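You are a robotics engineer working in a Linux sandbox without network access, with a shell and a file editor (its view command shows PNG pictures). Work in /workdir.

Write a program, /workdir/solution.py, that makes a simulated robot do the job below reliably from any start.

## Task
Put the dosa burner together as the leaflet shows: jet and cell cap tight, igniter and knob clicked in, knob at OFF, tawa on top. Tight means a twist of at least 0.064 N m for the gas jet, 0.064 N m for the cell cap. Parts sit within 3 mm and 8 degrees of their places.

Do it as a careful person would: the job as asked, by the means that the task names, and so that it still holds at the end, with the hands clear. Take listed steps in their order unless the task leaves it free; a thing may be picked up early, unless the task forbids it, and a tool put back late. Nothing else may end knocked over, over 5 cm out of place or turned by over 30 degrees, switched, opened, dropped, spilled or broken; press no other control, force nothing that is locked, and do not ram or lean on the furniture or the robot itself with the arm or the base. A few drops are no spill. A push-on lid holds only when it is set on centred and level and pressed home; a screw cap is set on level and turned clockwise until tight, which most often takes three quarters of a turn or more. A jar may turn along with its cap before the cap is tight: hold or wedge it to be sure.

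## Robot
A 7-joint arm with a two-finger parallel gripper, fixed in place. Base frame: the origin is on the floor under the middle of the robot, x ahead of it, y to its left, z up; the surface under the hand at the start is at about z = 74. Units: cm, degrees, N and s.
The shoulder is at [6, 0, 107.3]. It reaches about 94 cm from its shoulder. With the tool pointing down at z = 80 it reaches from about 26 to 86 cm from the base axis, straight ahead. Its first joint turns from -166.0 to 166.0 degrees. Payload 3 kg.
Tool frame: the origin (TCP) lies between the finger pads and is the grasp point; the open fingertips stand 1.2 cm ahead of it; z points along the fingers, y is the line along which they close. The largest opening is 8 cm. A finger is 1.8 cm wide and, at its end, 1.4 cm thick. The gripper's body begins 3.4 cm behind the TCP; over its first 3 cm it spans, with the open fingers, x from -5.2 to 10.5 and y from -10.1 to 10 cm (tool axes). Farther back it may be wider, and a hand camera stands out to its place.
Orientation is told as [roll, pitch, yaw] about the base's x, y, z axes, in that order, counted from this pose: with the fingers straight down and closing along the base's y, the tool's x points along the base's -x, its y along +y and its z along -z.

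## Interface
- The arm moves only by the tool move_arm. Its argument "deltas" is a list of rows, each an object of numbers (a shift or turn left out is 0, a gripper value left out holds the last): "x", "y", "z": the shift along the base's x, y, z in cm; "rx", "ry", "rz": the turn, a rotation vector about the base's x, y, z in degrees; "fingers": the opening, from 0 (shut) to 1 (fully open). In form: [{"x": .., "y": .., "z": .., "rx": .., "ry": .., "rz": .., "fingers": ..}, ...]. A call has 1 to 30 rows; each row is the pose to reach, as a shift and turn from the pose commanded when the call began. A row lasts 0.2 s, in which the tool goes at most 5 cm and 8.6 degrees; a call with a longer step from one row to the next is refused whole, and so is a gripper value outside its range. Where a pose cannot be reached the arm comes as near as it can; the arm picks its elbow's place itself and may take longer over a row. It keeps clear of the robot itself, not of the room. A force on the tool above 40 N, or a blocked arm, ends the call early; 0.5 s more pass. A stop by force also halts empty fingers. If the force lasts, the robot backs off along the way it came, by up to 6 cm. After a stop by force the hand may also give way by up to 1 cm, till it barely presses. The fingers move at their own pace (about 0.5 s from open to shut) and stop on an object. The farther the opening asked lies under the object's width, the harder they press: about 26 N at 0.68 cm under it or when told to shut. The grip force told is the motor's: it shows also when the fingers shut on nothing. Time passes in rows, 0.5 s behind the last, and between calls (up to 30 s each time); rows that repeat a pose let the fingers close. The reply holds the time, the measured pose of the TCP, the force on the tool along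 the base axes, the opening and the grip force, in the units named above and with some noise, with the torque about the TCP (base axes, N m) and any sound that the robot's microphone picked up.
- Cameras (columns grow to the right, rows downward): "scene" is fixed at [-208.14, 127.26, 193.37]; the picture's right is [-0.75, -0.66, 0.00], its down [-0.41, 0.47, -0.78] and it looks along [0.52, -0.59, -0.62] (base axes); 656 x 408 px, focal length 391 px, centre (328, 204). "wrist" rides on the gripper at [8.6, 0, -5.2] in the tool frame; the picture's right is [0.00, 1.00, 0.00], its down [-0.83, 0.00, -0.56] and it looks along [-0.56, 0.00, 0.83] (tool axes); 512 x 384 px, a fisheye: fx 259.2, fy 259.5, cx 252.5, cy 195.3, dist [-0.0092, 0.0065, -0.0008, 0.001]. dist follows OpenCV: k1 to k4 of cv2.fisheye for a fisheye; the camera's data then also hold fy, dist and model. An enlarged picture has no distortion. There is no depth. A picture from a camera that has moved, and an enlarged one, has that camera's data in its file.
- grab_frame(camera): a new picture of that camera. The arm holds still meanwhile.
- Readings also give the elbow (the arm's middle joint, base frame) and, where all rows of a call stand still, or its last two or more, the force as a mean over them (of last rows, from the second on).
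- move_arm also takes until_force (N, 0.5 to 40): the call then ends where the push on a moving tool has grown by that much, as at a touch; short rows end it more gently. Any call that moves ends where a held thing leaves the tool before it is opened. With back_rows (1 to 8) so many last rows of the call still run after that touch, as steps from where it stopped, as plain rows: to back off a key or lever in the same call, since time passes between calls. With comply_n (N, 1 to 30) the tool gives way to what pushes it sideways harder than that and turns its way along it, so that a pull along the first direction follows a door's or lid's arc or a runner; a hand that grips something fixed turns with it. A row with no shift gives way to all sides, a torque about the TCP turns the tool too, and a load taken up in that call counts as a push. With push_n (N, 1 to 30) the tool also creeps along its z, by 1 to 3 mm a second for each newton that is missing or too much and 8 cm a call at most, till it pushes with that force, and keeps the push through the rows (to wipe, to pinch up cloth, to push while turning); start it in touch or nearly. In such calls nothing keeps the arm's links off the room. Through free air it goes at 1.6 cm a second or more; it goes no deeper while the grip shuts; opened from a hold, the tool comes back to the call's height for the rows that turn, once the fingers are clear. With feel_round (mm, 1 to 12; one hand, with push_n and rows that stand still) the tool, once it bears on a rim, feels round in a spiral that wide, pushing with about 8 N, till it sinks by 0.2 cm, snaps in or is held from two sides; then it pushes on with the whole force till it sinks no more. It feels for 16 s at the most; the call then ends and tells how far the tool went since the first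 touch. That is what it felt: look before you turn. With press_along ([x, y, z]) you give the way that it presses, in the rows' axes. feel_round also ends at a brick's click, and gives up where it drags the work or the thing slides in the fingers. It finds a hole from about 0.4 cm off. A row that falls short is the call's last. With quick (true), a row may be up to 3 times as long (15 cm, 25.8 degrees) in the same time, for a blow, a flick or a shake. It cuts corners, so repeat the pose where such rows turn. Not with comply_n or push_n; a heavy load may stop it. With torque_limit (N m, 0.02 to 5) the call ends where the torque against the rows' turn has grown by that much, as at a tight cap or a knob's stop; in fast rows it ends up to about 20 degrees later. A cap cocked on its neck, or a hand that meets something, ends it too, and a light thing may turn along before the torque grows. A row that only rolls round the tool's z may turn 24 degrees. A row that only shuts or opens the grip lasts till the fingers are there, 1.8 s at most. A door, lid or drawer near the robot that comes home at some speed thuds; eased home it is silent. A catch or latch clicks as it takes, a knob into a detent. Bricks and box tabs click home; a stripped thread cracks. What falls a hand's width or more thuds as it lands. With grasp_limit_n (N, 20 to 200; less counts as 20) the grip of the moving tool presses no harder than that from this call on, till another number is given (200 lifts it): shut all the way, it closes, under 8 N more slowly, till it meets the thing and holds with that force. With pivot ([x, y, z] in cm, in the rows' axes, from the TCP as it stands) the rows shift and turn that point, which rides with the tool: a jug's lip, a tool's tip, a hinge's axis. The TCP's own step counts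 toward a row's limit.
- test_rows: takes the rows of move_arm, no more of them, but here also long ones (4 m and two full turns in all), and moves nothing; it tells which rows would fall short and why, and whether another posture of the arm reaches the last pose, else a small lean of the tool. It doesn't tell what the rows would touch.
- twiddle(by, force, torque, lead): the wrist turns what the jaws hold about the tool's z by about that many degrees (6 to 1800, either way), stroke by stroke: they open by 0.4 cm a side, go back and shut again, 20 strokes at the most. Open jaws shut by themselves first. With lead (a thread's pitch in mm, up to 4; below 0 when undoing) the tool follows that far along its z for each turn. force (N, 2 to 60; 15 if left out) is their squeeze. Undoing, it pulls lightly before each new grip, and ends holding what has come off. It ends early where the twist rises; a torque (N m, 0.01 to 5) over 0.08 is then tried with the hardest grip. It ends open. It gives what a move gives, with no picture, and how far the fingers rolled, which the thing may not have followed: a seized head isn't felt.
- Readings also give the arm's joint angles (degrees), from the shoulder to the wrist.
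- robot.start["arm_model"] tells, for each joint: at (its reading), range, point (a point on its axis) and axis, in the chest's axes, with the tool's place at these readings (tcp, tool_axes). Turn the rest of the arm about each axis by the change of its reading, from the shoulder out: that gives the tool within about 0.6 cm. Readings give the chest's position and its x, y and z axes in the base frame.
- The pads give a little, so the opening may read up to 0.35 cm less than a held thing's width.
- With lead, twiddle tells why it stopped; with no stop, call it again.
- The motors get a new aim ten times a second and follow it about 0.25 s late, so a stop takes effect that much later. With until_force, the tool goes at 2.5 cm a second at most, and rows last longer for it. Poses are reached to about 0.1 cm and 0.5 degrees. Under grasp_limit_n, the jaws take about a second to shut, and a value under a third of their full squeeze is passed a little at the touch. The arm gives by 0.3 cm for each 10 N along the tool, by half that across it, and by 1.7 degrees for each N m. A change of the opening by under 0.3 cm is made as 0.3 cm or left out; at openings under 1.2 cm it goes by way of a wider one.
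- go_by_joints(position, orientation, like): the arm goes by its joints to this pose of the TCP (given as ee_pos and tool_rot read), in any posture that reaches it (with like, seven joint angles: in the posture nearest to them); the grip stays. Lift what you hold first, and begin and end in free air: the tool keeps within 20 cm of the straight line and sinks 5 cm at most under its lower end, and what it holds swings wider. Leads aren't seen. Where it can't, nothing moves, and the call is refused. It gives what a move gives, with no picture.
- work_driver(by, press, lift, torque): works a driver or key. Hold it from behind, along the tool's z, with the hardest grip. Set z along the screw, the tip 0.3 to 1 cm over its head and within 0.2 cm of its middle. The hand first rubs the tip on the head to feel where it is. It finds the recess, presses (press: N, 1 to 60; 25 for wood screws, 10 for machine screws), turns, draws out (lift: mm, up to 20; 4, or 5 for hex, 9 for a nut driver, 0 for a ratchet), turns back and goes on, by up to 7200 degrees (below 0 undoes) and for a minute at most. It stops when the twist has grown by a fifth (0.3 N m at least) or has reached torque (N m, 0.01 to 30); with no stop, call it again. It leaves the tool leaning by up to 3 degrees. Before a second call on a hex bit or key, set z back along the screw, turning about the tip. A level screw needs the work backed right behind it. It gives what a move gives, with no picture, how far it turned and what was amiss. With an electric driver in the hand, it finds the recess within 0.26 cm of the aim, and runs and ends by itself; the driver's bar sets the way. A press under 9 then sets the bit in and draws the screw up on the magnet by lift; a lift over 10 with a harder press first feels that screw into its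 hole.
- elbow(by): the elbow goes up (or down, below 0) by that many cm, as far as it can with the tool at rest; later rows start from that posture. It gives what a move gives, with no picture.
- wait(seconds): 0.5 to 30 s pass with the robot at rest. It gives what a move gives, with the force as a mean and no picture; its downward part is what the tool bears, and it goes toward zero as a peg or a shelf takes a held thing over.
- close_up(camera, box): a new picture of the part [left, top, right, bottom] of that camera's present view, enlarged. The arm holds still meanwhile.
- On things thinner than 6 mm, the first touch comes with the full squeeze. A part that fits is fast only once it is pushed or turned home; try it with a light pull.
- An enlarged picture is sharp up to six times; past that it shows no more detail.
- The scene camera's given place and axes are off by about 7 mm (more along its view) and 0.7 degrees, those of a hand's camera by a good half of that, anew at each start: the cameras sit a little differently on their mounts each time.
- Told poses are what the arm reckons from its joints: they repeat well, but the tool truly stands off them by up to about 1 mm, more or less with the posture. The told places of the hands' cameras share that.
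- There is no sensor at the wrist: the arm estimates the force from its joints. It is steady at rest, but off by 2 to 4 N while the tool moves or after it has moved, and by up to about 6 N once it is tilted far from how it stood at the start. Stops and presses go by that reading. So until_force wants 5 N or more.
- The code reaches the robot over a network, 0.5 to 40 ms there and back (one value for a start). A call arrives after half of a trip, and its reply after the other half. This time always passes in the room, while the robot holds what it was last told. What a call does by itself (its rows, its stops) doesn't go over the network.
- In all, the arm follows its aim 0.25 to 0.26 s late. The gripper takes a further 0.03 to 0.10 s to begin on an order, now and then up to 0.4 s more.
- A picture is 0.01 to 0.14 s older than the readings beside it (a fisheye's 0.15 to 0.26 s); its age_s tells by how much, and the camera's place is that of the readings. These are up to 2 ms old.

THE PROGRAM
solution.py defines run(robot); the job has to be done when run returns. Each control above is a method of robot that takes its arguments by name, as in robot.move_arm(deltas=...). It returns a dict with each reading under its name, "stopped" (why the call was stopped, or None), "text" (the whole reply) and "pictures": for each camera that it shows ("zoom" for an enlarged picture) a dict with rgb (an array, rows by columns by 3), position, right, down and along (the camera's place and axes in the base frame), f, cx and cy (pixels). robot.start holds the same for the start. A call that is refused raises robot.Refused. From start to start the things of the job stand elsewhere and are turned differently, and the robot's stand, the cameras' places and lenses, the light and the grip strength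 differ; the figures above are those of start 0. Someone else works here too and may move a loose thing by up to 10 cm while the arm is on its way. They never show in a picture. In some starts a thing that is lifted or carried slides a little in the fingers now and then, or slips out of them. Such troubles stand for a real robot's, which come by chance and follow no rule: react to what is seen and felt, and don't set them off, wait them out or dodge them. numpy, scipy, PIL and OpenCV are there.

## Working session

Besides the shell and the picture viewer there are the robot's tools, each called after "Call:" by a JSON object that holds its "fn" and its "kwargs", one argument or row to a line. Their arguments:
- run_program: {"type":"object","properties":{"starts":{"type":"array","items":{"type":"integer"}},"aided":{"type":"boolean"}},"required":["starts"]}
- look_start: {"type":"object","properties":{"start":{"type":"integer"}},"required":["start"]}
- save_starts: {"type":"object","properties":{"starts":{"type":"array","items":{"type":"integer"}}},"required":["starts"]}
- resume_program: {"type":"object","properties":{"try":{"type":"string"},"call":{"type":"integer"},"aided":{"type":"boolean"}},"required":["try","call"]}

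Start 0 reads:
time: 0.0
ee_pos: [47.71, 8.98, 107.69]
tool_rot: [0.0, 0.0, 0.0]
contact_force: [0.0, 0.0, 0.0]
moment: [0.0, 0.0, 0.0]
width: 8.01
finger_force: 0.1
joint angles: [11.5, -21.2, 0.6, 140.2, 0.3, 61.0, 11.9]
elbow: [2.3, -0.71, 139.69]
chest position: [0.0, -0.0, 107.31]
chest axes: [[1.0, 0.0, 0.0], [0.0, 1.0, 0.0], [0.0, 0.0, 1.0]]
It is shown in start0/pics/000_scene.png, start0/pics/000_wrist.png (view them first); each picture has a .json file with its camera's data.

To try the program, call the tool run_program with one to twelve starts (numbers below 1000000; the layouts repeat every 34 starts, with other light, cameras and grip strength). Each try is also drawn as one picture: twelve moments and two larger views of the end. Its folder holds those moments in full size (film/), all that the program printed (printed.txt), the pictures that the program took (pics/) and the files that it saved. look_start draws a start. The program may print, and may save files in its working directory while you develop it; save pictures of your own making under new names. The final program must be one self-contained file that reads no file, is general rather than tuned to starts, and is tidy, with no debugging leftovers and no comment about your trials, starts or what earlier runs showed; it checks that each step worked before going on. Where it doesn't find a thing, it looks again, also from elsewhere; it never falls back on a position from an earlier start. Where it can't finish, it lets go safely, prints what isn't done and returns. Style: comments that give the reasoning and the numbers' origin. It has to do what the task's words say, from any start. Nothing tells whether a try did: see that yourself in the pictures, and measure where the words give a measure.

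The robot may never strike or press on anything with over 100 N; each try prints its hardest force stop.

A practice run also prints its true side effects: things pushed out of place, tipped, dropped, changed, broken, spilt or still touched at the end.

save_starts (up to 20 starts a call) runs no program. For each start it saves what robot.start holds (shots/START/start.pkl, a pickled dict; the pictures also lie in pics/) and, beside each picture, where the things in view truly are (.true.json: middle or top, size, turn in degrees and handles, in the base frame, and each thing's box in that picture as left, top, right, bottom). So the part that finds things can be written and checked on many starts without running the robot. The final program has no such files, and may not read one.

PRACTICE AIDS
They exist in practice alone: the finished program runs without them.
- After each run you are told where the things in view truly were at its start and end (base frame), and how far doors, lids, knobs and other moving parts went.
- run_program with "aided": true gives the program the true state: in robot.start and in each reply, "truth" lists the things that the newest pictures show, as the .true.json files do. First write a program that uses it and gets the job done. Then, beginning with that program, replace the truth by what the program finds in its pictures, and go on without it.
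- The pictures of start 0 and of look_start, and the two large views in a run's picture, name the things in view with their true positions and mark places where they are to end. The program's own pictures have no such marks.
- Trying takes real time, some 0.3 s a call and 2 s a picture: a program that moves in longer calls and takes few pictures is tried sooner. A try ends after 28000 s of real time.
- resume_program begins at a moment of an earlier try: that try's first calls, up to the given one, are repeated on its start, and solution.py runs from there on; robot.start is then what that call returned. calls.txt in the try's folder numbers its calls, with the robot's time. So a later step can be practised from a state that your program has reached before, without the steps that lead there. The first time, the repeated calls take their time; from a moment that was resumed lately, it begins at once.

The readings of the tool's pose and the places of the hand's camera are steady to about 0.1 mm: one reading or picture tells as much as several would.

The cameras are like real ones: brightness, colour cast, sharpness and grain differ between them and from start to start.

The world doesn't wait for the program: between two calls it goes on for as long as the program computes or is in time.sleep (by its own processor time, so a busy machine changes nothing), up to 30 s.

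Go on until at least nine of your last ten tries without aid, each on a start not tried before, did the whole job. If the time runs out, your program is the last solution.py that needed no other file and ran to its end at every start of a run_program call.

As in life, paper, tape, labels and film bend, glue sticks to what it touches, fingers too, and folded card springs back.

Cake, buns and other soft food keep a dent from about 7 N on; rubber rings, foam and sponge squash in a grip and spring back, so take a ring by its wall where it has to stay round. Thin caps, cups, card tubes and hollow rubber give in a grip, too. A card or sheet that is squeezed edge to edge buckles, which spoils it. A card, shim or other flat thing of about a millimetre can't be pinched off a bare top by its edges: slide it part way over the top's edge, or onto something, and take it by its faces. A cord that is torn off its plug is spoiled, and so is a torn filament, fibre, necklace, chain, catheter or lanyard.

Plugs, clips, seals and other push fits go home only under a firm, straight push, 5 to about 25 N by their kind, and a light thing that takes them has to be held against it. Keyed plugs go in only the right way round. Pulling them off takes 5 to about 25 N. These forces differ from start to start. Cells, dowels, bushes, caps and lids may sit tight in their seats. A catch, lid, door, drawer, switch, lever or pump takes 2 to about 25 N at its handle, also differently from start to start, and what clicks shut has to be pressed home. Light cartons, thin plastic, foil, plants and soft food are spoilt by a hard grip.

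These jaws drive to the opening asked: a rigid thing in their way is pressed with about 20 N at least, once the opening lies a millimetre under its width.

```bash
cd /workdir; ls -laR . | head -50; cat start0/pics/*.json; nproc; free -g; python3 -c "import cv2, numpy, scipy; print(cv2.__version__, numpy.__version__, scipy.__version__)"
```

```text
.:
total 16
drwxr-xr-x  4 agent agent 4096 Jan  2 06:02 .
drwxr-xr-x 22 root  root  4096 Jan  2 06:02 ..
drwxr-xr-x  2 agent agent 4096 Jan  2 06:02 pics
drwxr-xr-x  3 agent agent 4096 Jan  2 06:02 start0

./pics:
total 8
drwxr-xr-x 2 agent agent 4096 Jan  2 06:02 .
drwxr-xr-x 4 agent agent 4096 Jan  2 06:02 ..

./start0:
total 12
drwxr-xr-x 3 agent agent 4096 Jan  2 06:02 .
drwxr-xr-x 4 agent agent 4096 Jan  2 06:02 ..
drwxr-xr-x 2 agent agent 4096 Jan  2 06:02 pics

./start0/pics:
total 700
drwxr-xr-x 2 agent agent   4096 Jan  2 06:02 .
drwxr-xr-x 3 agent agent   4096 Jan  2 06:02 ..
-rw-r--r-- 1 agent agent    200 Jan  1  1970 000_scene.json
-rw-r--r-- 1 agent agent 432253 Jan  1  1970 000_scene.png
-rw-r--r-- 1 agent agent    267 Jan  1  1970 000_wrist.json
-rw-r--r-- 1 agent agent 263871 Jan  1  1970 000_wrist.png
{"position": [-208.14, 127.26, 193.37], "right": [-0.7487, -0.6629, 0.0], "down": [-0.4121, 0.4654, -0.7833], "along": [0.5193, -0.5865, -0.6216], "f": 391.4, "cx": 328.0, "cy": 204.0, "age_s": 0.082}{"position": [39.14, 8.97, 112.94], "right": [-0.0021, 1.0, 0.0005], "down": [0.8268, 0.0015, 0.5626], "along": [0.5626, 0.0017, -0.8268], "f": 259.2, "cx": 252.5, "cy": 195.3, "fy": 259.5, "dist": [-0.0092, 0.0065, -0.0008, 0.001], "model": "fisheye", "age_s": 0.23}2
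               total        used        free      shared  buff/cache   available
Mem:               3           0           3           0           0           3
Swap:              0           0           0
4.12.0 2.3.5 1.16.1
```

View /workdir/start0/pics/000_scene.png

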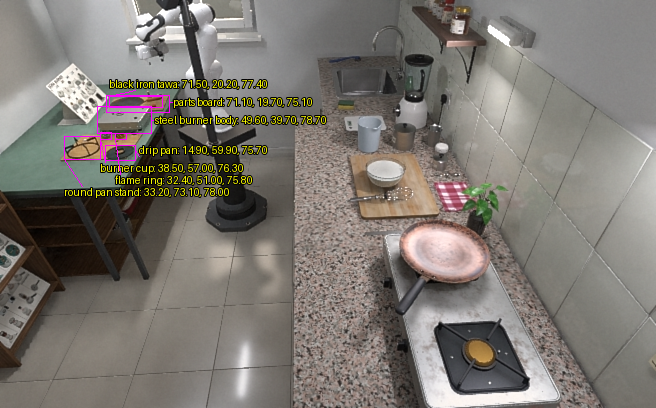

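View /workdir/start0/pics/000_wrist.png

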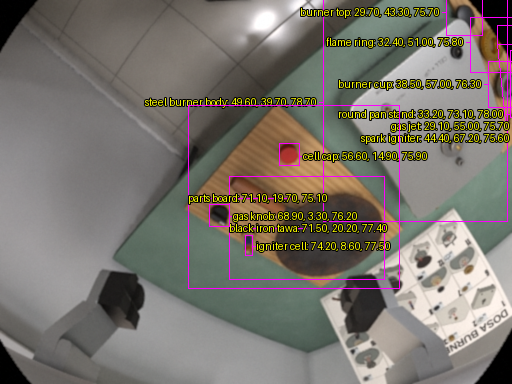

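Call:
{"fn": "save_starts", "kwargs": {
  "starts": [0,1,2,3,4,5,6,7,8,9,10,11,12,13,14,15,16,17,18,19]
}}

```text
shots/0: start.pkl, pics/000_scene.true.json, pics/000_wrist.true.json
shots/1: start.pkl, pics/000_scene.true.json, pics/000_wrist.true.json
shots/2: start.pkl, pics/000_scene.true.json, pics/000_wrist.true.json
shots/3: start.pkl, pics/000_scene.true.json, pics/000_wrist.true.json
shots/4: start.pkl, pics/000_scene.true.json, pics/000_wrist.true.json
shots/5: start.pkl, pics/000_scene.true.json, pics/000_wrist.true.json
shots/6: start.pkl, pics/000_scene.true.json, pics/000_wrist.true.json
shots/7: start.pkl, pics/000_scene.true.json, pics/000_wrist.true.json
shots/8: start.pkl, pics/000_scene.true.json, pics/000_wrist.true.json
shots/9: start.pkl, pics/000_scene.true.json, pics/000_wrist.true.json
shots/10: start.pkl, pics/000_scene.true.json, pics/000_wrist.true.json
shots/11: start.pkl, pics/000_scene.true.json, pics/000_wrist.true.json
shots/12: start.pkl, pics/000_scene.true.json, pics/000_wrist.true.json
shots/13: start.pkl, pics/000_scene.true.json, pics/000_wrist.true.json
shots/14: start.pkl, pics/000_scene.true.json, pics/000_wrist.true.json
shots/15: start.pkl, pics/000_scene.true.json, pics/000_wrist.true.json
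shots/16: start.pkl, pics/000_scene.true.json, pics/000_wrist.true.json
shots/17: start.pkl, pics/000_scene.true.json, pics/000_wrist.true.json
shots/18: start.pkl, pics/000_scene.true.json, pics/000_wrist.true.json
shots/19: start.pkl, pics/000_scene.true.json, pics/000_wrist.true.json
```

Call:
{"fn": "look_start", "kwargs": {
  "start": 1
}}

```text
time: 0.0
ee_pos: [16.01, 48.58, 104.01]
tool_rot: [0.0, 0.0, 0.0]
contact_force: [0.0, 0.0, 0.0]
moment: [0.0, 0.0, 0.0]
width: 8.01
finger_force: 0.1
joint angles: [77.4, -6.8, 1.0, 131.2, 0.2, 55.5, 78.2]
elbow: [6.78, 4.4, 139.69]
chest position: [-0.01, -0.0, 107.31]
chest axes: [[1.0, 0.0, 0.0], [0.0, 1.0, 0.0], [0.0, 0.0, 1.0]]
pictures: runs/002_start1/pics/000_scene.png, runs/002_start1/pics/000_wrist.png
```

```bash
cd /workdir; ls -R shots/0 runs; cat shots/0/pics/000_wrist.true.json; echo; cat shots/0/pics/000_scene.true.json; python3 -c "
import pickle
d=pickle.load(open('shots/0/start.pkl','rb'))
for k,v in d.items():
    if k=='pictures':
        for c,p in v.items(): print(c,{a:(b if a!='rgb' else b.shape) for a,b in p.items()})
    else: print(k,v)
"
```

```text
runs:
002_start1

runs/002_start1:
pics

runs/002_start1/pics:
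000_scene.json
000_scene.png
000_wrist.json
000_wrist.png

shots/0:
pics
start.pkl

shots/0/pics:
000_scene.json
000_scene.png
000_scene.true.json
000_wrist.json
000_wrist.png
000_wrist.true.json
{"time_s": 0.0, "things": [{"name": "steel burner body", "centre": [49.6, 39.7, 78.7], "size": [24.0, 29.2, 9.5], "yaw": -45.0, "tilt": 0, "foot_top_z": [74.0, 83.5], "box": [323, -20, 507, 221]}, {"name": "drip pan", "centre": [14.9, 59.9, 75.7], "size": [15.6, 15.6, 1.4], "yaw": -131.0, "tilt": 0, "foot_top_z": [75.0, 76.4]}, {"name": "burner cup", "centre": [38.5, 57.0, 76.3], "size": [5.8, 5.8, 2.6], "yaw": -46.0, "tilt": 0, "foot_top_z": [75.0, 77.6], "box": [488, 61, 523, 107]}, {"name": "flame ring", "centre": [32.4, 51.0, 75.8], "size": [5.9, 5.9, 1.7], "yaw": -46.0, "tilt": 0, "foot_top_z": [75.0, 76.7], "box": [470, 17, 513, 72]}, {"name": "burner top", "centre": [29.7, 43.3, 75.7], "size": [4.2, 4.2, 1.5], "yaw": 43.0, "tilt": 0, "foot_top_z": [75.0, 76.5], "box": [446, -5, 482, 35]}, {"name": "round pan stand", "centre": [33.2, 73.1, 78.0], "size": [17.6, 17.6, 6.0], "yaw": -46.0, "tilt": 0, "foot_top_z": [75.0, 81.0], "box": [510, 50, 540, 117]}, {"name": "igniter cell", "centre": [74.2, 8.6, 77.5], "size": [1.4, 1.4, 5.0], "yaw": -40.0, "tilt": 0, "foot_top_z": [75.0, 80.0], "box": [245, 235, 252, 255]}, {"name": "black iron tawa", "centre": [71.5, 20.2, 77.4], "size": [36.2, 23.0, 4.8], "yaw": -130.0, "tilt": 0, "foot_top_z": [75.0, 79.8], "handles": [[63.2, 10.3, 77.9]], "box": [229, 176, 384, 279]}, {"name": "gas jet", "centre": [29.1, 55.0, 75.7], "size": [1.6, 1.5, 1.4], "yaw": -41.0, "tilt": 0, "foot_top_z": [75.0, 76.4], "box": [497, 25, 513, 44]}, {"name": "spark igniter", "centre": [44.4, 67.2, 75.6], "size": [1.2, 1.2, 3.4], "yaw": 65.0, "tilt": 90, "foot_top_z":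 [75.0, 76.2], "box": [515, 113, 523, 125]}, {"name": "gas knob", "centre": [68.9, 3.3, 76.2], "size": [3.6, 3.4, 2.5], "yaw": -40.0, "tilt": 0, "foot_top_z": [75.0, 77.5], "box": [209, 204, 229, 226]}, {"name": "cell cap", "centre": [56.6, 14.9, 75.9], "size": [2.9, 2.8, 1.8], "yaw": -40.0, "tilt": 0, "foot_top_z": [75.0, 76.8], "box": [279, 143, 299, 165]}, {"name": "parts board", "centre": [71.1, 19.7, 75.1], "size": [25.0, 39.0, 2.2], "yaw": -40.0, "tilt": 0, "foot_top_z": [74.0, 76.2], "box": [188, 105, 399, 288]}]}
{"time_s": 0.0, "things": [{"name": "steel burner body", "centre": [49.6, 39.7, 78.7], "size": [24.0, 29.2, 9.5], "yaw": -45.0, "tilt": 0, "foot_top_z": [74.0, 83.5], "box": [97, 106, 151, 133]}, {"name": "drip pan", "centre": [14.9, 59.9, 75.7], "size": [15.6, 15.6, 1.4], "yaw": -131.0, "tilt": 0, "foot_top_z": [75.0, 76.4], "box": [105, 145, 135, 160]}, {"name": "burner cup", "centre": [38.5, 57.0, 76.3], "size": [5.8, 5.8, 2.6], "yaw": -46.0, "tilt": 0, "foot_top_z": [75.0, 77.6], "box": [100, 132, 111, 139]}, {"name": "flame ring", "centre": [32.4, 51.0, 75.8], "size": [5.9, 5.9, 1.7], "yaw": -46.0, "tilt": 0, "foot_top_z": [75.0, 76.7], "box": [115, 133, 126, 139]}, {"name": "burner top", "centre": [29.7, 43.3, 75.7], "size": [4.2, 4.2, 1.5], "yaw": 43.0, "tilt": 0, "foot_top_z": [75.0, 76.5]}, {"name": "round pan stand", "centre": [33.2, 73.1, 78.0], "size": [17.6, 17.6, 6.0], "yaw": -46.0, "tilt": 0, "foot_top_z": [75.0, 81.0], "box": [64, 136, 100, 159]}, {"name": "igniter cell", "centre": [74.2, 8.6, 77.5], "size": [1.4, 1.4, 5.0], "yaw": -40.0, "tilt": 0, "foot_top_z": [75.0, 80.0]}, {"name": "black iron tawa", "centre": [71.5, 20.2, 77.4], "size": [36.2, 23.0, 4.8], "yaw": -130.0, "tilt": 0, "foot_top_z": [75.0, 79.8], "handles": [[63.2, 10.3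, 77.9]], "box": [109, 96, 162, 107]}, {"name": "gas jet", "centre": [29.1, 55.0, 75.7], "size": [1.6, 1.5, 1.4], "yaw": -41.0, "tilt": 0, "foot_top_z": [75.0, 76.4]}, {"name": "spark igniter", "centre": [44.4, 67.2, 75.6], "size": [1.2, 1.2, 3.4], "yaw": 65.0, "tilt": 90, "foot_top_z": [75.0, 76.2]}, {"name": "gas knob", "centre": [68.9, 3.3, 76.2], "size": [3.6, 3.4, 2.5], "yaw": -40.0, "tilt": 0, "foot_top_z": [75.0, 77.5]}, {"name": "cell cap", "centre": [56.6, 14.9, 75.9], "size": [2.9, 2.8, 1.8], "yaw": -40.0, "tilt": 0, "foot_top_z": [75.0, 76.8]}, {"name": "parts board", "centre": [71.1, 19.7, 75.1], "size": [25.0, 39.0, 2.2], "yaw": -40.0, "tilt": 0, "foot_top_z": [74.0, 76.2], "box": [106, 95, 169, 112]}]}stopped None
text time: 0.0
ee_pos: [47.71, 8.98, 107.69]
tool_rot: [0.0, 0.0, 0.0]
contact_force: [0.0, 0.0, 0.0]
moment: [0.0, 0.0, 0.0]
width: 8.01
finger_force: 0.1
joint angles: [11.5, -21.2, 0.6, 140.2, 0.3, 61.0, 11.9]
elbow: [2.3, -0.71, 139.69]
chest position: [0.0, -0.0, 107.31]
chest axes: [[1.0, 0.0, 0.0], [0.0, 1.0, 0.0], [0.0, 0.0, 1.0]]
time 0.0
ee_pos [47.71, 8.98, 107.69]
tool_rot [0.0, 0.0, 0.0]
contact_force [0.0, 0.0, 0.0]
moment [0.0, 0.0, 0.0]
width 8.01
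finger_force 0.1
joint angles [11.5, -21.2, 0.6, 140.2, 0.3, 61.0, 11.9]
elbow [2.3, -0.71, 139.69]
chest position [0.0, -0.0, 107.31]
chest axes [[1.0, 0.0, 0.0], [0.0, 1.0, 0.0], [0.0, 0.0, 1.0]]
scene {'position': array([-208.14,  127.26,  193.37]), 'right': array([-0.7487, -0.6629,  0.    ]), 'down': array([-0.4121,  0.4654, -0.7833]), 'along': array([ 0.5193, -0.5865, -0.6216]), 'f': 391.4, 'cx': 328.0, 'cy': 204.0, 'age_s': 0.082, 'rgb': (408, 656, 3)}
wrist {'position': array([ 39.14,   8.97, 112.94]), 'right': array([-2.1e-03,  1.0e+00,  5.0e-04]), 'down': array([0.8268, 0.0015, 0.5626]), 'along': array([ 0.5626,  0.0017, -0.8268]), 'f': 259.2, 'cx': 252.5, 'cy': 195.3, 'fy': 259.5, 'dist': array([-0.0092,  0.0065, -0.0008,  0.001 ]), 'model': 'fisheye', 'age_s': 0.23, 'rgb': (384, 512, 3)}
arm_model {'at': [11.49, -21.21, 0.61, 140.17, 0.29, 61.0, 11.89], 'range': [[-164.0, 164.0], [-99.0, 99.0], [-164.0, 164.0], [6.0, 174.0], [-164.0, 164.0], [-33.0, 179.0], [-209.0, 119.0]], 'point': [[6.0, 0.0, 0.0], [6.0, 0.0, 0.0], [-5.2, -2.28, 29.46], [2.31, -0.66, 32.44], [39.09, 7.15, 21.07], [39.09, 7.15, 21.07], [47.71, 8.97, 10.38]], 'axis': [[0.0, 0.0, 1.0], [-0.1991, 0.98, 0.0], [-0.3546, -0.0721, 0.9323], [-0.2089, 0.9779, -0.0039], [0.8561, 0.1809, -0.4842], [-0.2064, 0.9785, 0.0006], [0.0006, 0.0008, -1.0]], 'slides': [False, False, False, False, False, False, False], 'tcp': [47.71, 8.98, 0.38], 'tool_axes': [[-1.0, -0.0004, -0.0006], [-0.0004, 1.0, 0.0008], [0.0006, 0.0008, -1.0]]}
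```

View /workdir/runs/002_start1/pics/000_wrist.png

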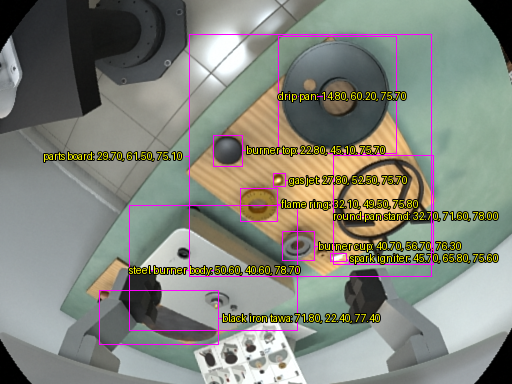

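View /workdir/runs/002_start1/pics/000_scene.png

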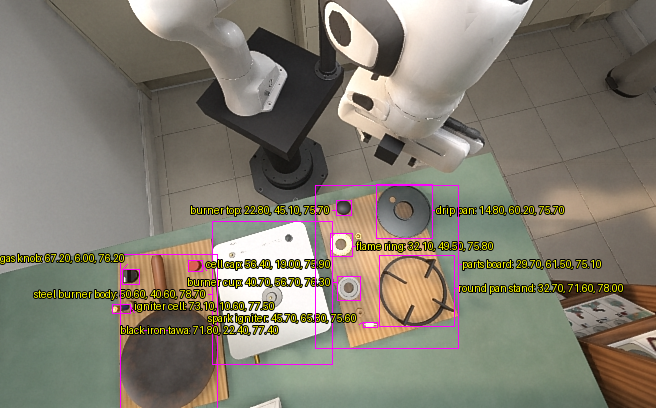

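Call:
{"fn": "save_starts", "kwargs": {
  "starts": [20,21,22,23,24,25,26,27,28,29,30,31,32,33]
}}

```text
shots/20: start.pkl, pics/000_scene.true.json, pics/000_wrist.true.json
shots/21: start.pkl, pics/000_scene.true.json, pics/000_wrist.true.json
shots/22: start.pkl, pics/000_scene.true.json, pics/000_wrist.true.json
shots/23: start.pkl, pics/000_scene.true.json, pics/000_wrist.true.json
shots/24: start.pkl, pics/000_scene.true.json, pics/000_wrist.true.json
shots/25: start.pkl, pics/000_scene.true.json, pics/000_wrist.true.json
shots/26: start.pkl, pics/000_scene.true.json, pics/000_wrist.true.json
shots/27: start.pkl, pics/000_scene.true.json, pics/000_wrist.true.json
shots/28: start.pkl, pics/000_scene.true.json, pics/000_wrist.true.json
shots/29: start.pkl, pics/000_scene.true.json, pics/000_wrist.true.json
shots/30: start.pkl, pics/000_scene.true.json, pics/000_wrist.true.json
shots/31: start.pkl, pics/000_scene.true.json, pics/000_wrist.true.json
shots/32: start.pkl, pics/000_scene.true.json, pics/000_wrist.true.json
shots/33: start.pkl, pics/000_scene.true.json, pics/000_wrist.true.json
```

```bash
cd /workdir; mkdir -p dev; cat > dev/survey.py <<'E'
import pickle, json, numpy as np, cv2
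ims=[];ims2=[]
for s in range(34):
    d=pickle.load(open(f'shots/{s}/start.pkl','rb'))
    T={}
    for c in ('scene','wrist'):
        for t in json.load(open(f'shots/{s}/pics/000_{c}.true.json'))['things']:
            k=t['name']
            if k=='parts board': k+=str(t['size'])
            T[k]=t
    b=T.get('steel burner body')
    print(s,d['ee_pos'],d['tool_rot'],'chest',d['chest position'],'scene',d['pictures']['scene']['position'],d['pictures']['scene']['f'], 'wf',d['pictures']['wrist']['f'])
    if b:
        a=np.radians(b['yaw']);R=np.array([[np.cos(a),np.sin(a)],[-np.sin(a),np.cos(a)]])
        print('   body',b['centre'],b['size'],b['yaw'])
        for k,t in T.items():
            if t is b: continue
            print('      ',k,np.round(R@(np.array(t['centre'][:2])-b['centre'][:2]),1),t['centre'][2],t['size'],t['yaw']-b['yaw'],t['tilt'])
    ims.append(d['pictures']['wrist']['rgb']);ims2.append(cv2.resize(d['pictures']['scene']['rgb'],(512,318)))
for n,L in (('w',ims),('s',ims2)):
  for k in range(3):
    l=L[k*12:k*12+12]; l+= [np.zeros_like(l[0])]*(12-len(l))
    cv2.imwrite(f'dev/{n}{k}.png',np.vstack([np.hstack(l[i*4:i*4+4]) for i in range(3)])[...,::-1])
E
python3 dev/survey.py > dev/survey.txt; grep -v '^      ' dev/survey.txt; head -60 dev/survey.txt
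```

```text
0 [47.71, 8.98, 107.69] [0.0, 0.0, 0.0] chest [0.0, -0.0, 107.31] scene [-208.14  127.26  193.37] 391.4 wf 259.2
   body [49.6, 39.7, 78.7] [24.0, 29.2, 9.5] -45.0
1 [16.01, 48.58, 104.01] [0.0, 0.0, 0.0] chest [-0.01, -0.0, 107.31] scene [ 39.82  49.9  145.78] 248.6 wf 259.2
   body [50.6, 40.6, 78.7] [24.0, 29.2, 9.5] -43.0
2 [34.63, 34.01, 106.36] [0.0, 0.0, 0.0] chest [-0.01, -0.0, 107.31] scene [-231.01  103.56  196.73] 327.1 wf 259.2
   body [42.2, 45.9, 78.7] [24.0, 29.2, 9.5] -46.0
3 [46.61, 13.43, 101.64] [0.0, 0.0, 0.0] chest [0.0, 0.01, 107.3] scene [-197.53  127.63  213.9 ] 380.9 wf 259.2
   body [44.3, 41.5, 78.7] [24.0, 29.2, 9.5] -47.0
4 [9.78, 43.46, 107.16] [0.0, 0.1, 0.0] chest [0.01, 0.01, 107.32] scene [-259.57   91.42  132.38] 560.5 wf 259.2
   body [37.4, 42.6, 78.7] [24.0, 29.2, 9.5] -48.0
5 [49.24, 8.38, 102.59] [0.0, 0.0, 0.0] chest [-0.0, -0.01, 107.31] scene [-210.45  100.74  200.51] 319.1 wf 259.2
   body [54.4, 36.8, 78.7] [24.0, 29.2, 9.5] -42.0
6 [37.66, 41.42, 105.69] [0.0, 0.0, 0.0] chest [-0.0, 0.0, 107.3] scene [-242.37   94.12  157.22] 453.1 wf 259.2
   body [50.6, 47.4, 78.7] [24.0, 29.2, 9.5] -41.0
7 [41.12, 21.61, 109.27] [0.0, 0.0, 0.0] chest [-0.01, 0.01, 107.3] scene [-232.22  104.97  169.12] 440.2 wf 259.2
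   body [48.5, 36.9, 78.7] [24.0, 29.2, 9.5] -45.0
8 [48.44, -1.76, 101.73] [0.1, 0.2, 0.0] chest [0.01, -0.0, 107.31] scene [-251.16   86.16  139.61] 560.5 wf 259.2
   body [46.5, 36.7, 78.7] [24.0, 29.2, 9.5] -46.0
9 [40.15, 1.21, 105.59] [0.0, 0.1, -0.1] chest [-0.01, -0.0, 107.29] scene [-208.5    84.03  224.01] 244.6 wf 259.2
   body [50.0, 47.3, 78.7] [24.0, 29.2, 9.5] -46.0
10 [40.19, 37.46, 103.59] [0.0, 0.1, 0.0] chest [-0.0, -0.0, 107.3] scene [ 39.69  64.7  129.88] 218.8 wf 259.2
   body [52.6, 42.3, 78.7] [24.0, 29.2, 9.5] -45.0
11 [41.17, 12.5, 101.64] [0.0, 0.1, 0.0] chest [0.0, 0.01, 107.3] scene [-253.77   87.64  133.66] 560.5 wf 259.2
   body [47.2, 42.9, 78.7] [24.0, 29.2, 9.5] -46.0
12 [34.4, 34.23, 105.49] [0.0, 0.1, 0.0] chest [0.0, 0.01, 107.29] scene [ 21.69 -49.54 145.97] 223.1 wf 259.2
   body [54.0, 31.8, 78.7] [24.0, 29.2, 9.5] -45.0
13 [39.62, -5.04, 107.74] [0.0, 0.0, 0.0] chest [0.01, 0.01, 107.31] scene [ 39.95  64.57 145.88] 253.9 wf 259.2
   body [55.9, 39.6, 78.7] [24.0, 29.2, 9.5] -47.0
14 [3.61, 45.05, 110.83] [0.0, 0.0, 0.0] chest [-0.01, -0.01, 107.29] scene [-238.18   94.13  171.41] 404.6 wf 259.2
   body [50.9, 41.7, 78.7] [24.0, 29.2, 9.5] -46.0
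15 [34.43, 41.16, 109.84] [0.0, 0.0, 0.0] chest [0.01, -0.02, 107.31] scene [-166.58  132.44  233.42] 357.9 wf 259.2
   body [53.3, 41.8, 78.7] [24.0, 29.2, 9.5] -44.0
16 [36.63, 42.28, 108.42] [0.0, 0.0, 0.0] chest [-0.01, -0.01, 107.3] scene [-200.77  118.54  198.51] 368.8 wf 259.2
   body [60.4, 44.5, 78.7] [24.0, 29.2, 9.5] -44.0
17 [38.47, 36.15, 102.13] [0.0, 0.0, 0.0] chest [0.01, -0.0, 107.31] scene [-226.48  103.93  166.65] 450.2 wf 259.2
   body [58.4, 41.1, 78.7] [24.0, 29.2, 9.5] -47.0
18 [49.63, 23.61, 112.37] [0.0, 0.0, 0.0] chest [0.01, -0.0, 107.3] scene [-167.97  125.48  231.21] 366.5 wf 259.2
   body [56.0, 37.5, 78.7] [24.0, 29.2, 9.5] -43.0
19 [13.51, 50.08, 104.34] [0.0, 0.0, 0.0] chest [-0.01, 0.03, 107.29] scene [-238.35   95.18  155.19] 486.4 wf 259.2
   body [55.1, 45.7, 78.7] [24.0, 29.2, 9.5] -44.0
20 [46.28, 29.4, 109.1] [0.0, 0.0, 0.0] chest [-0.01, 0.0, 107.29] scene [-240.     89.3   148.78] 558.0 wf 259.2
   body [53.1, 36.1, 78.7] [24.0, 29.2, 9.5] -45.0
21 [39.75, 10.16, 107.68] [0.0, 0.0, 0.0] chest [-0.01, -0.01, 107.29] scene [-242.08   82.69  231.48] 354.0 wf 259.2
   body [52.5, 33.9, 78.7] [24.0, 29.2, 9.5] -46.0
22 [43.31, 21.88, 102.82] [0.0, -0.1, 0.2] chest [0.0, 0.0, 107.29] scene [-199.69  130.37  201.87] 387.4 wf 259.2
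   body [49.6, 39.7, 78.7] [24.0, 29.2, 9.5] -45.0
23 [45.77, 27.2, 101.97] [-0.1, 0.1, 0.0] chest [-0.0, -0.02, 107.29] scene [-199.35  128.77  188.9 ] 383.8 wf 259.2
   body [57.6, 34.4, 78.7] [24.0, 29.2, 9.5] -45.0
24 [40.37, 13.57, 111.26] [0.0, 0.0, 0.0] chest [-0.01, 0.01, 107.31] scene [  5.41  50.04 145.87] 269.8 wf 259.2
   body [48.0, 46.4, 78.7] [24.0, 29.2, 9.5] -44.0
25 [14.36, 37.5, 104.82] [0.0, 0.0, -0.1] chest [-0.0, 0.0, 107.28] scene [ 39.67  64.82 145.84] 246.0 wf 259.2
   body [36.9, 42.0, 78.7] [24.0, 29.2, 9.5] -46.0
26 [21.14, 35.08, 101.95] [0.1, 0.0, -0.1] chest [0.01, 0.0, 107.31] scene [-211.85  110.72  207.99] 327.1 wf 259.2
   body [43.6, 42.3, 78.7] [24.0, 29.2, 9.5] -45.0
27 [51.89, -13.41, 103.44] [0.0, 0.0, 0.0] chest [0.01, -0.0, 107.3] scene [-208.29  104.91  197.48] 370.9 wf 259.2
   body [55.4, 30.4, 78.7] [24.0, 29.2, 9.5] -44.0
28 [39.37, -0.79, 112.51] [0.0, 0.0, -0.1] chest [-0.01, 0.0, 107.29] scene [ 39.9   64.71 129.81] 218.8 wf 259.2
   body [51.3, 42.8, 78.7] [24.0, 29.2, 9.5] -43.0
29 [48.42, 3.17, 102.8] [0.0, 0.1, 0.0] chest [-0.01, 0.01, 107.29] scene [-199.87  112.64  221.79] 310.1 wf 259.2
   body [48.9, 46.1, 78.7] [24.0, 29.2, 9.5] -49.0
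30 [12.82, 43.74, 101.99] [0.0, 0.0, 0.0] chest [0.03, 0.0, 107.29] scene [-200.42  126.8   198.75] 375.8 wf 259.2
   body [49.4, 31.6, 78.7] [24.0, 29.2, 9.5] -42.0
31 [1.98, 53.21, 104.58] [0.1, 0.0, 0.0] chest [0.01, 0.01, 107.31] scene [-20.55 -97.28 224.26] 353.9 wf 259.2
   body [46.0, 50.3, 78.7] [24.0, 29.2, 9.5] -45.0
32 [32.87, 35.7, 110.65] [0.0, 0.0, 0.0] chest [-0.0, 0.01, 107.3] scene [-238.48   91.03  143.69] 560.5 wf 259.2
   body [57.0, 40.3, 78.7] [24.0, 29.2, 9.5] -48.0
33 [42.1, 24.16, 112.06] [0.0, -0.1, 0.1] chest [0.0, -0.01, 107.31] scene [-75.32 228.41 212.34] 300.9 wf 259.2
   body [68.1, 3.4, 78.7] [24.0, 29.2, 9.5] -91.0
0 [47.71, 8.98, 107.69] [0.0, 0.0, 0.0] chest [0.0, -0.0, 107.31] scene [-208.14  127.26  193.37] 391.4 wf 259.2
   body [49.6, 39.7, 78.7] [24.0, 29.2, 9.5] -45.0
       drip pan [-38.8 -10.3] 75.7 [15.6, 15.6, 1.4] -86.0 0
       burner cup [-20.1   4.4] 76.3 [5.8, 5.8, 2.6] -1.0 0
       flame ring [-20.2  -4.2] 75.8 [5.9, 5.9, 1.7] -1.0 0
       burner top [-16.6 -11.5] 75.7 [4.2, 4.2, 1.5] 88.0 0
       round pan stand [-35.2  12. ] 78.0 [17.6, 17.6, 6.0] -1.0 0
       igniter cell [39.4 -4.6] 77.5 [1.4, 1.4, 5.0] 5.0 0
       black iron tawa [29.3  1.7] 77.4 [36.2, 23.0, 4.8] -85.0 0
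       gas jet [-25.3  -3.7] 75.7 [1.6, 1.5, 1.4] 4.0 0
       spark igniter [-23.1  15.8] 75.6 [1.2, 1.2, 3.4] 110.0 90
       gas knob [ 39.4 -12.1] 76.2 [3.6, 3.4, 2.5] 5.0 0
       cell cap [ 22.5 -12.6] 75.9 [2.9, 2.8, 1.8] 5.0 0
       parts board[25.0, 39.0, 2.2] [29.3  1.1] 75.1 [25.0, 39.0, 2.2] 5.0 0
1 [16.01, 48.58, 104.01] [0.0, 0.0, 0.0] chest [-0.01, -0.0, 107.31] scene [ 39.82  49.9  145.78] 248.6 wf 259.2
   body [50.6, 40.6, 78.7] [24.0, 29.2, 9.5] -43.0
       drip pan [-39.5 -10.1] 75.7 [15.6, 15.6, 1.4] 204.0 0
       burner cup [-18.2   5. ] 76.3 [5.8, 5.8, 2.6] -135.0 0
       flame ring [-19.6  -6.1] 75.8 [5.9, 5.9, 1.7] -2.0 0
       burner top [-23.4 -15.7] 75.7 [4.2, 4.2, 1.5] 43.0 0
       round pan stand [-34.2  10.5] 78.0 [17.6, 17.6, 6.0] -2.0 0
       igniter cell [36.9 -6.6] 77.5 [1.4, 1.4, 5.0] -4.0 0
       black iron tawa [27.9  1.1] 77.4 [36.2, 23.0, 4.8] -94.0 0
       gas jet [-24.8  -6.8] 75.7 [1.6, 1.5, 1.4] 161.0 0
       spark igniter [-20.8  15.1] 75.6 [1.2, 1.2, 3.4] 166.0 90
       gas knob [ 35.7 -14. ] 76.2 [3.6, 3.4, 2.5] -4.0 0
       cell cap [ 19.  -11.8] 75.9 [2.9, 2.8, 1.8] -4.0 0
       parts board[29.0, 37.0, 2.2] [-29.5   1. ] 75.1 [29.0, 37.0, 2.2] -2.0 0
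2 [34.63, 34.01, 106.36] [0.0, 0.0, 0.0] chest [-0.01, -0.0, 107.31] scene [-231.01  103.56  196.73] 327.1 wf 259.2
   body [42.2, 45.9, 78.7] [24.0, 29.2, 9.5] -46.0
       drip pan [-39.   -6.3] 75.7 [15.6, 15.6, 1.4] -9.0 0
       burner cup [-21.3   2.8] 76.3 [5.8, 5.8, 2.6] -9.0 0
       flame ring [-23.7  -4.8] 75.8 [5.9, 5.9, 1.7] 181.0 0
       burner top [-23.7 -13.6] 75.7 [4.2, 4.2, 1.5] -9.0 0
       round pan stand [-35.2  12.5] 78.0 [17.6, 17.6, 6.0] -9.0 0
       igniter cell [36.3 -1.6] 77.5 [1.4, 1.4, 5.0] 1.0 0
       black iron tawa [26.7  5.5] 77.4 [36.2, 23.0, 4.8] -89.0 0
       gas jet [-26.7   1.3] 75.7 [1.6, 1.5, 1.4] -9.0 0
       spark igniter [-22.3  12.3] 75.6 [1.2, 1.2, 3.4] 127.0 90
       gas knob [35.7 -9.1] 76.2 [3.6, 3.4, 2.5] 1.0 0
       cell cap [19.  -8.3] 75.9 [2.9, 2.8, 1.8] 1.0 0
       parts board[25.0, 39.0, 2.2] [26.6  4.8] 75.1 [25.0, 39.0, 2.2] 1.0 0
3 [46.61, 13.43, 101.64] [0.0, 0.0, 0.0] chest [0.0, 0.01, 107.3] scene [-197.53  127.63  213.9 ] 380.9 wf 259.2
   body [44.3, 41.5, 78.7] [24.0, 29.2, 9.5] -47.0
       drip pan [-36.1  -8.5] 75.7 [15.6, 15.6, 1.4] 2.0 0
       burner cup [-20.7   3.8] 76.3 [5.8, 5.8, 2.6] 2.0 0
       flame ring [-23.5  -5.3] 75.8 [5.9, 5.9, 1.7] -75.0 0
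       burner top [-23.1 -13.8] 75.7 [4.2, 4.2, 1.5] -21.0 0
       round pan stand [-36.1  10.7] 78.0 [17.6, 17.6, 6.0] 2.0 0
       igniter cell [36.8 -2.5] 77.5 [1.4, 1.4, 5.0] 0.0 0
       black iron tawa [27.2  4.6] 77.4 [36.2, 23.0, 4.8] -90.0 0
       spark igniter [-21.9  11. ] 75.6 [1.2, 1.2, 3.4] 145.0 90
       gas knob [36.1 -9.9] 76.2 [3.6, 3.4, 2.5] 0.0 0
       cell cap [19.3 -9. ] 75.9 [2.9, 2.8, 1.8] 0.0 0
       parts board[25.0, 39.0, 2.2] [27.2  4. ] 75.1 [25.0, 39.0, 2.2] 0.0 0
4 [9.78, 43.46, 107.16] [0.0, 0.1, 0.0] chest [0.01, 0.01, 107.32] scene [-259.57   91.42  132.38] 560.5 wf 259.2
   body [37.4, 42.6, 78.7] [24.0, 29.2, 9.5] -48.0
       drip pan [-36.1  -9.9] 75.7 [15.6, 15.6, 1.4] 4.0 0
       burner cup [-21.    3.1] 76.3 [5.8, 5.8, 2.6] 4.0 0
       flame ring [-20.4  -5.5] 75.8 [5.9, 5.9, 1.7] 4.0 0
```

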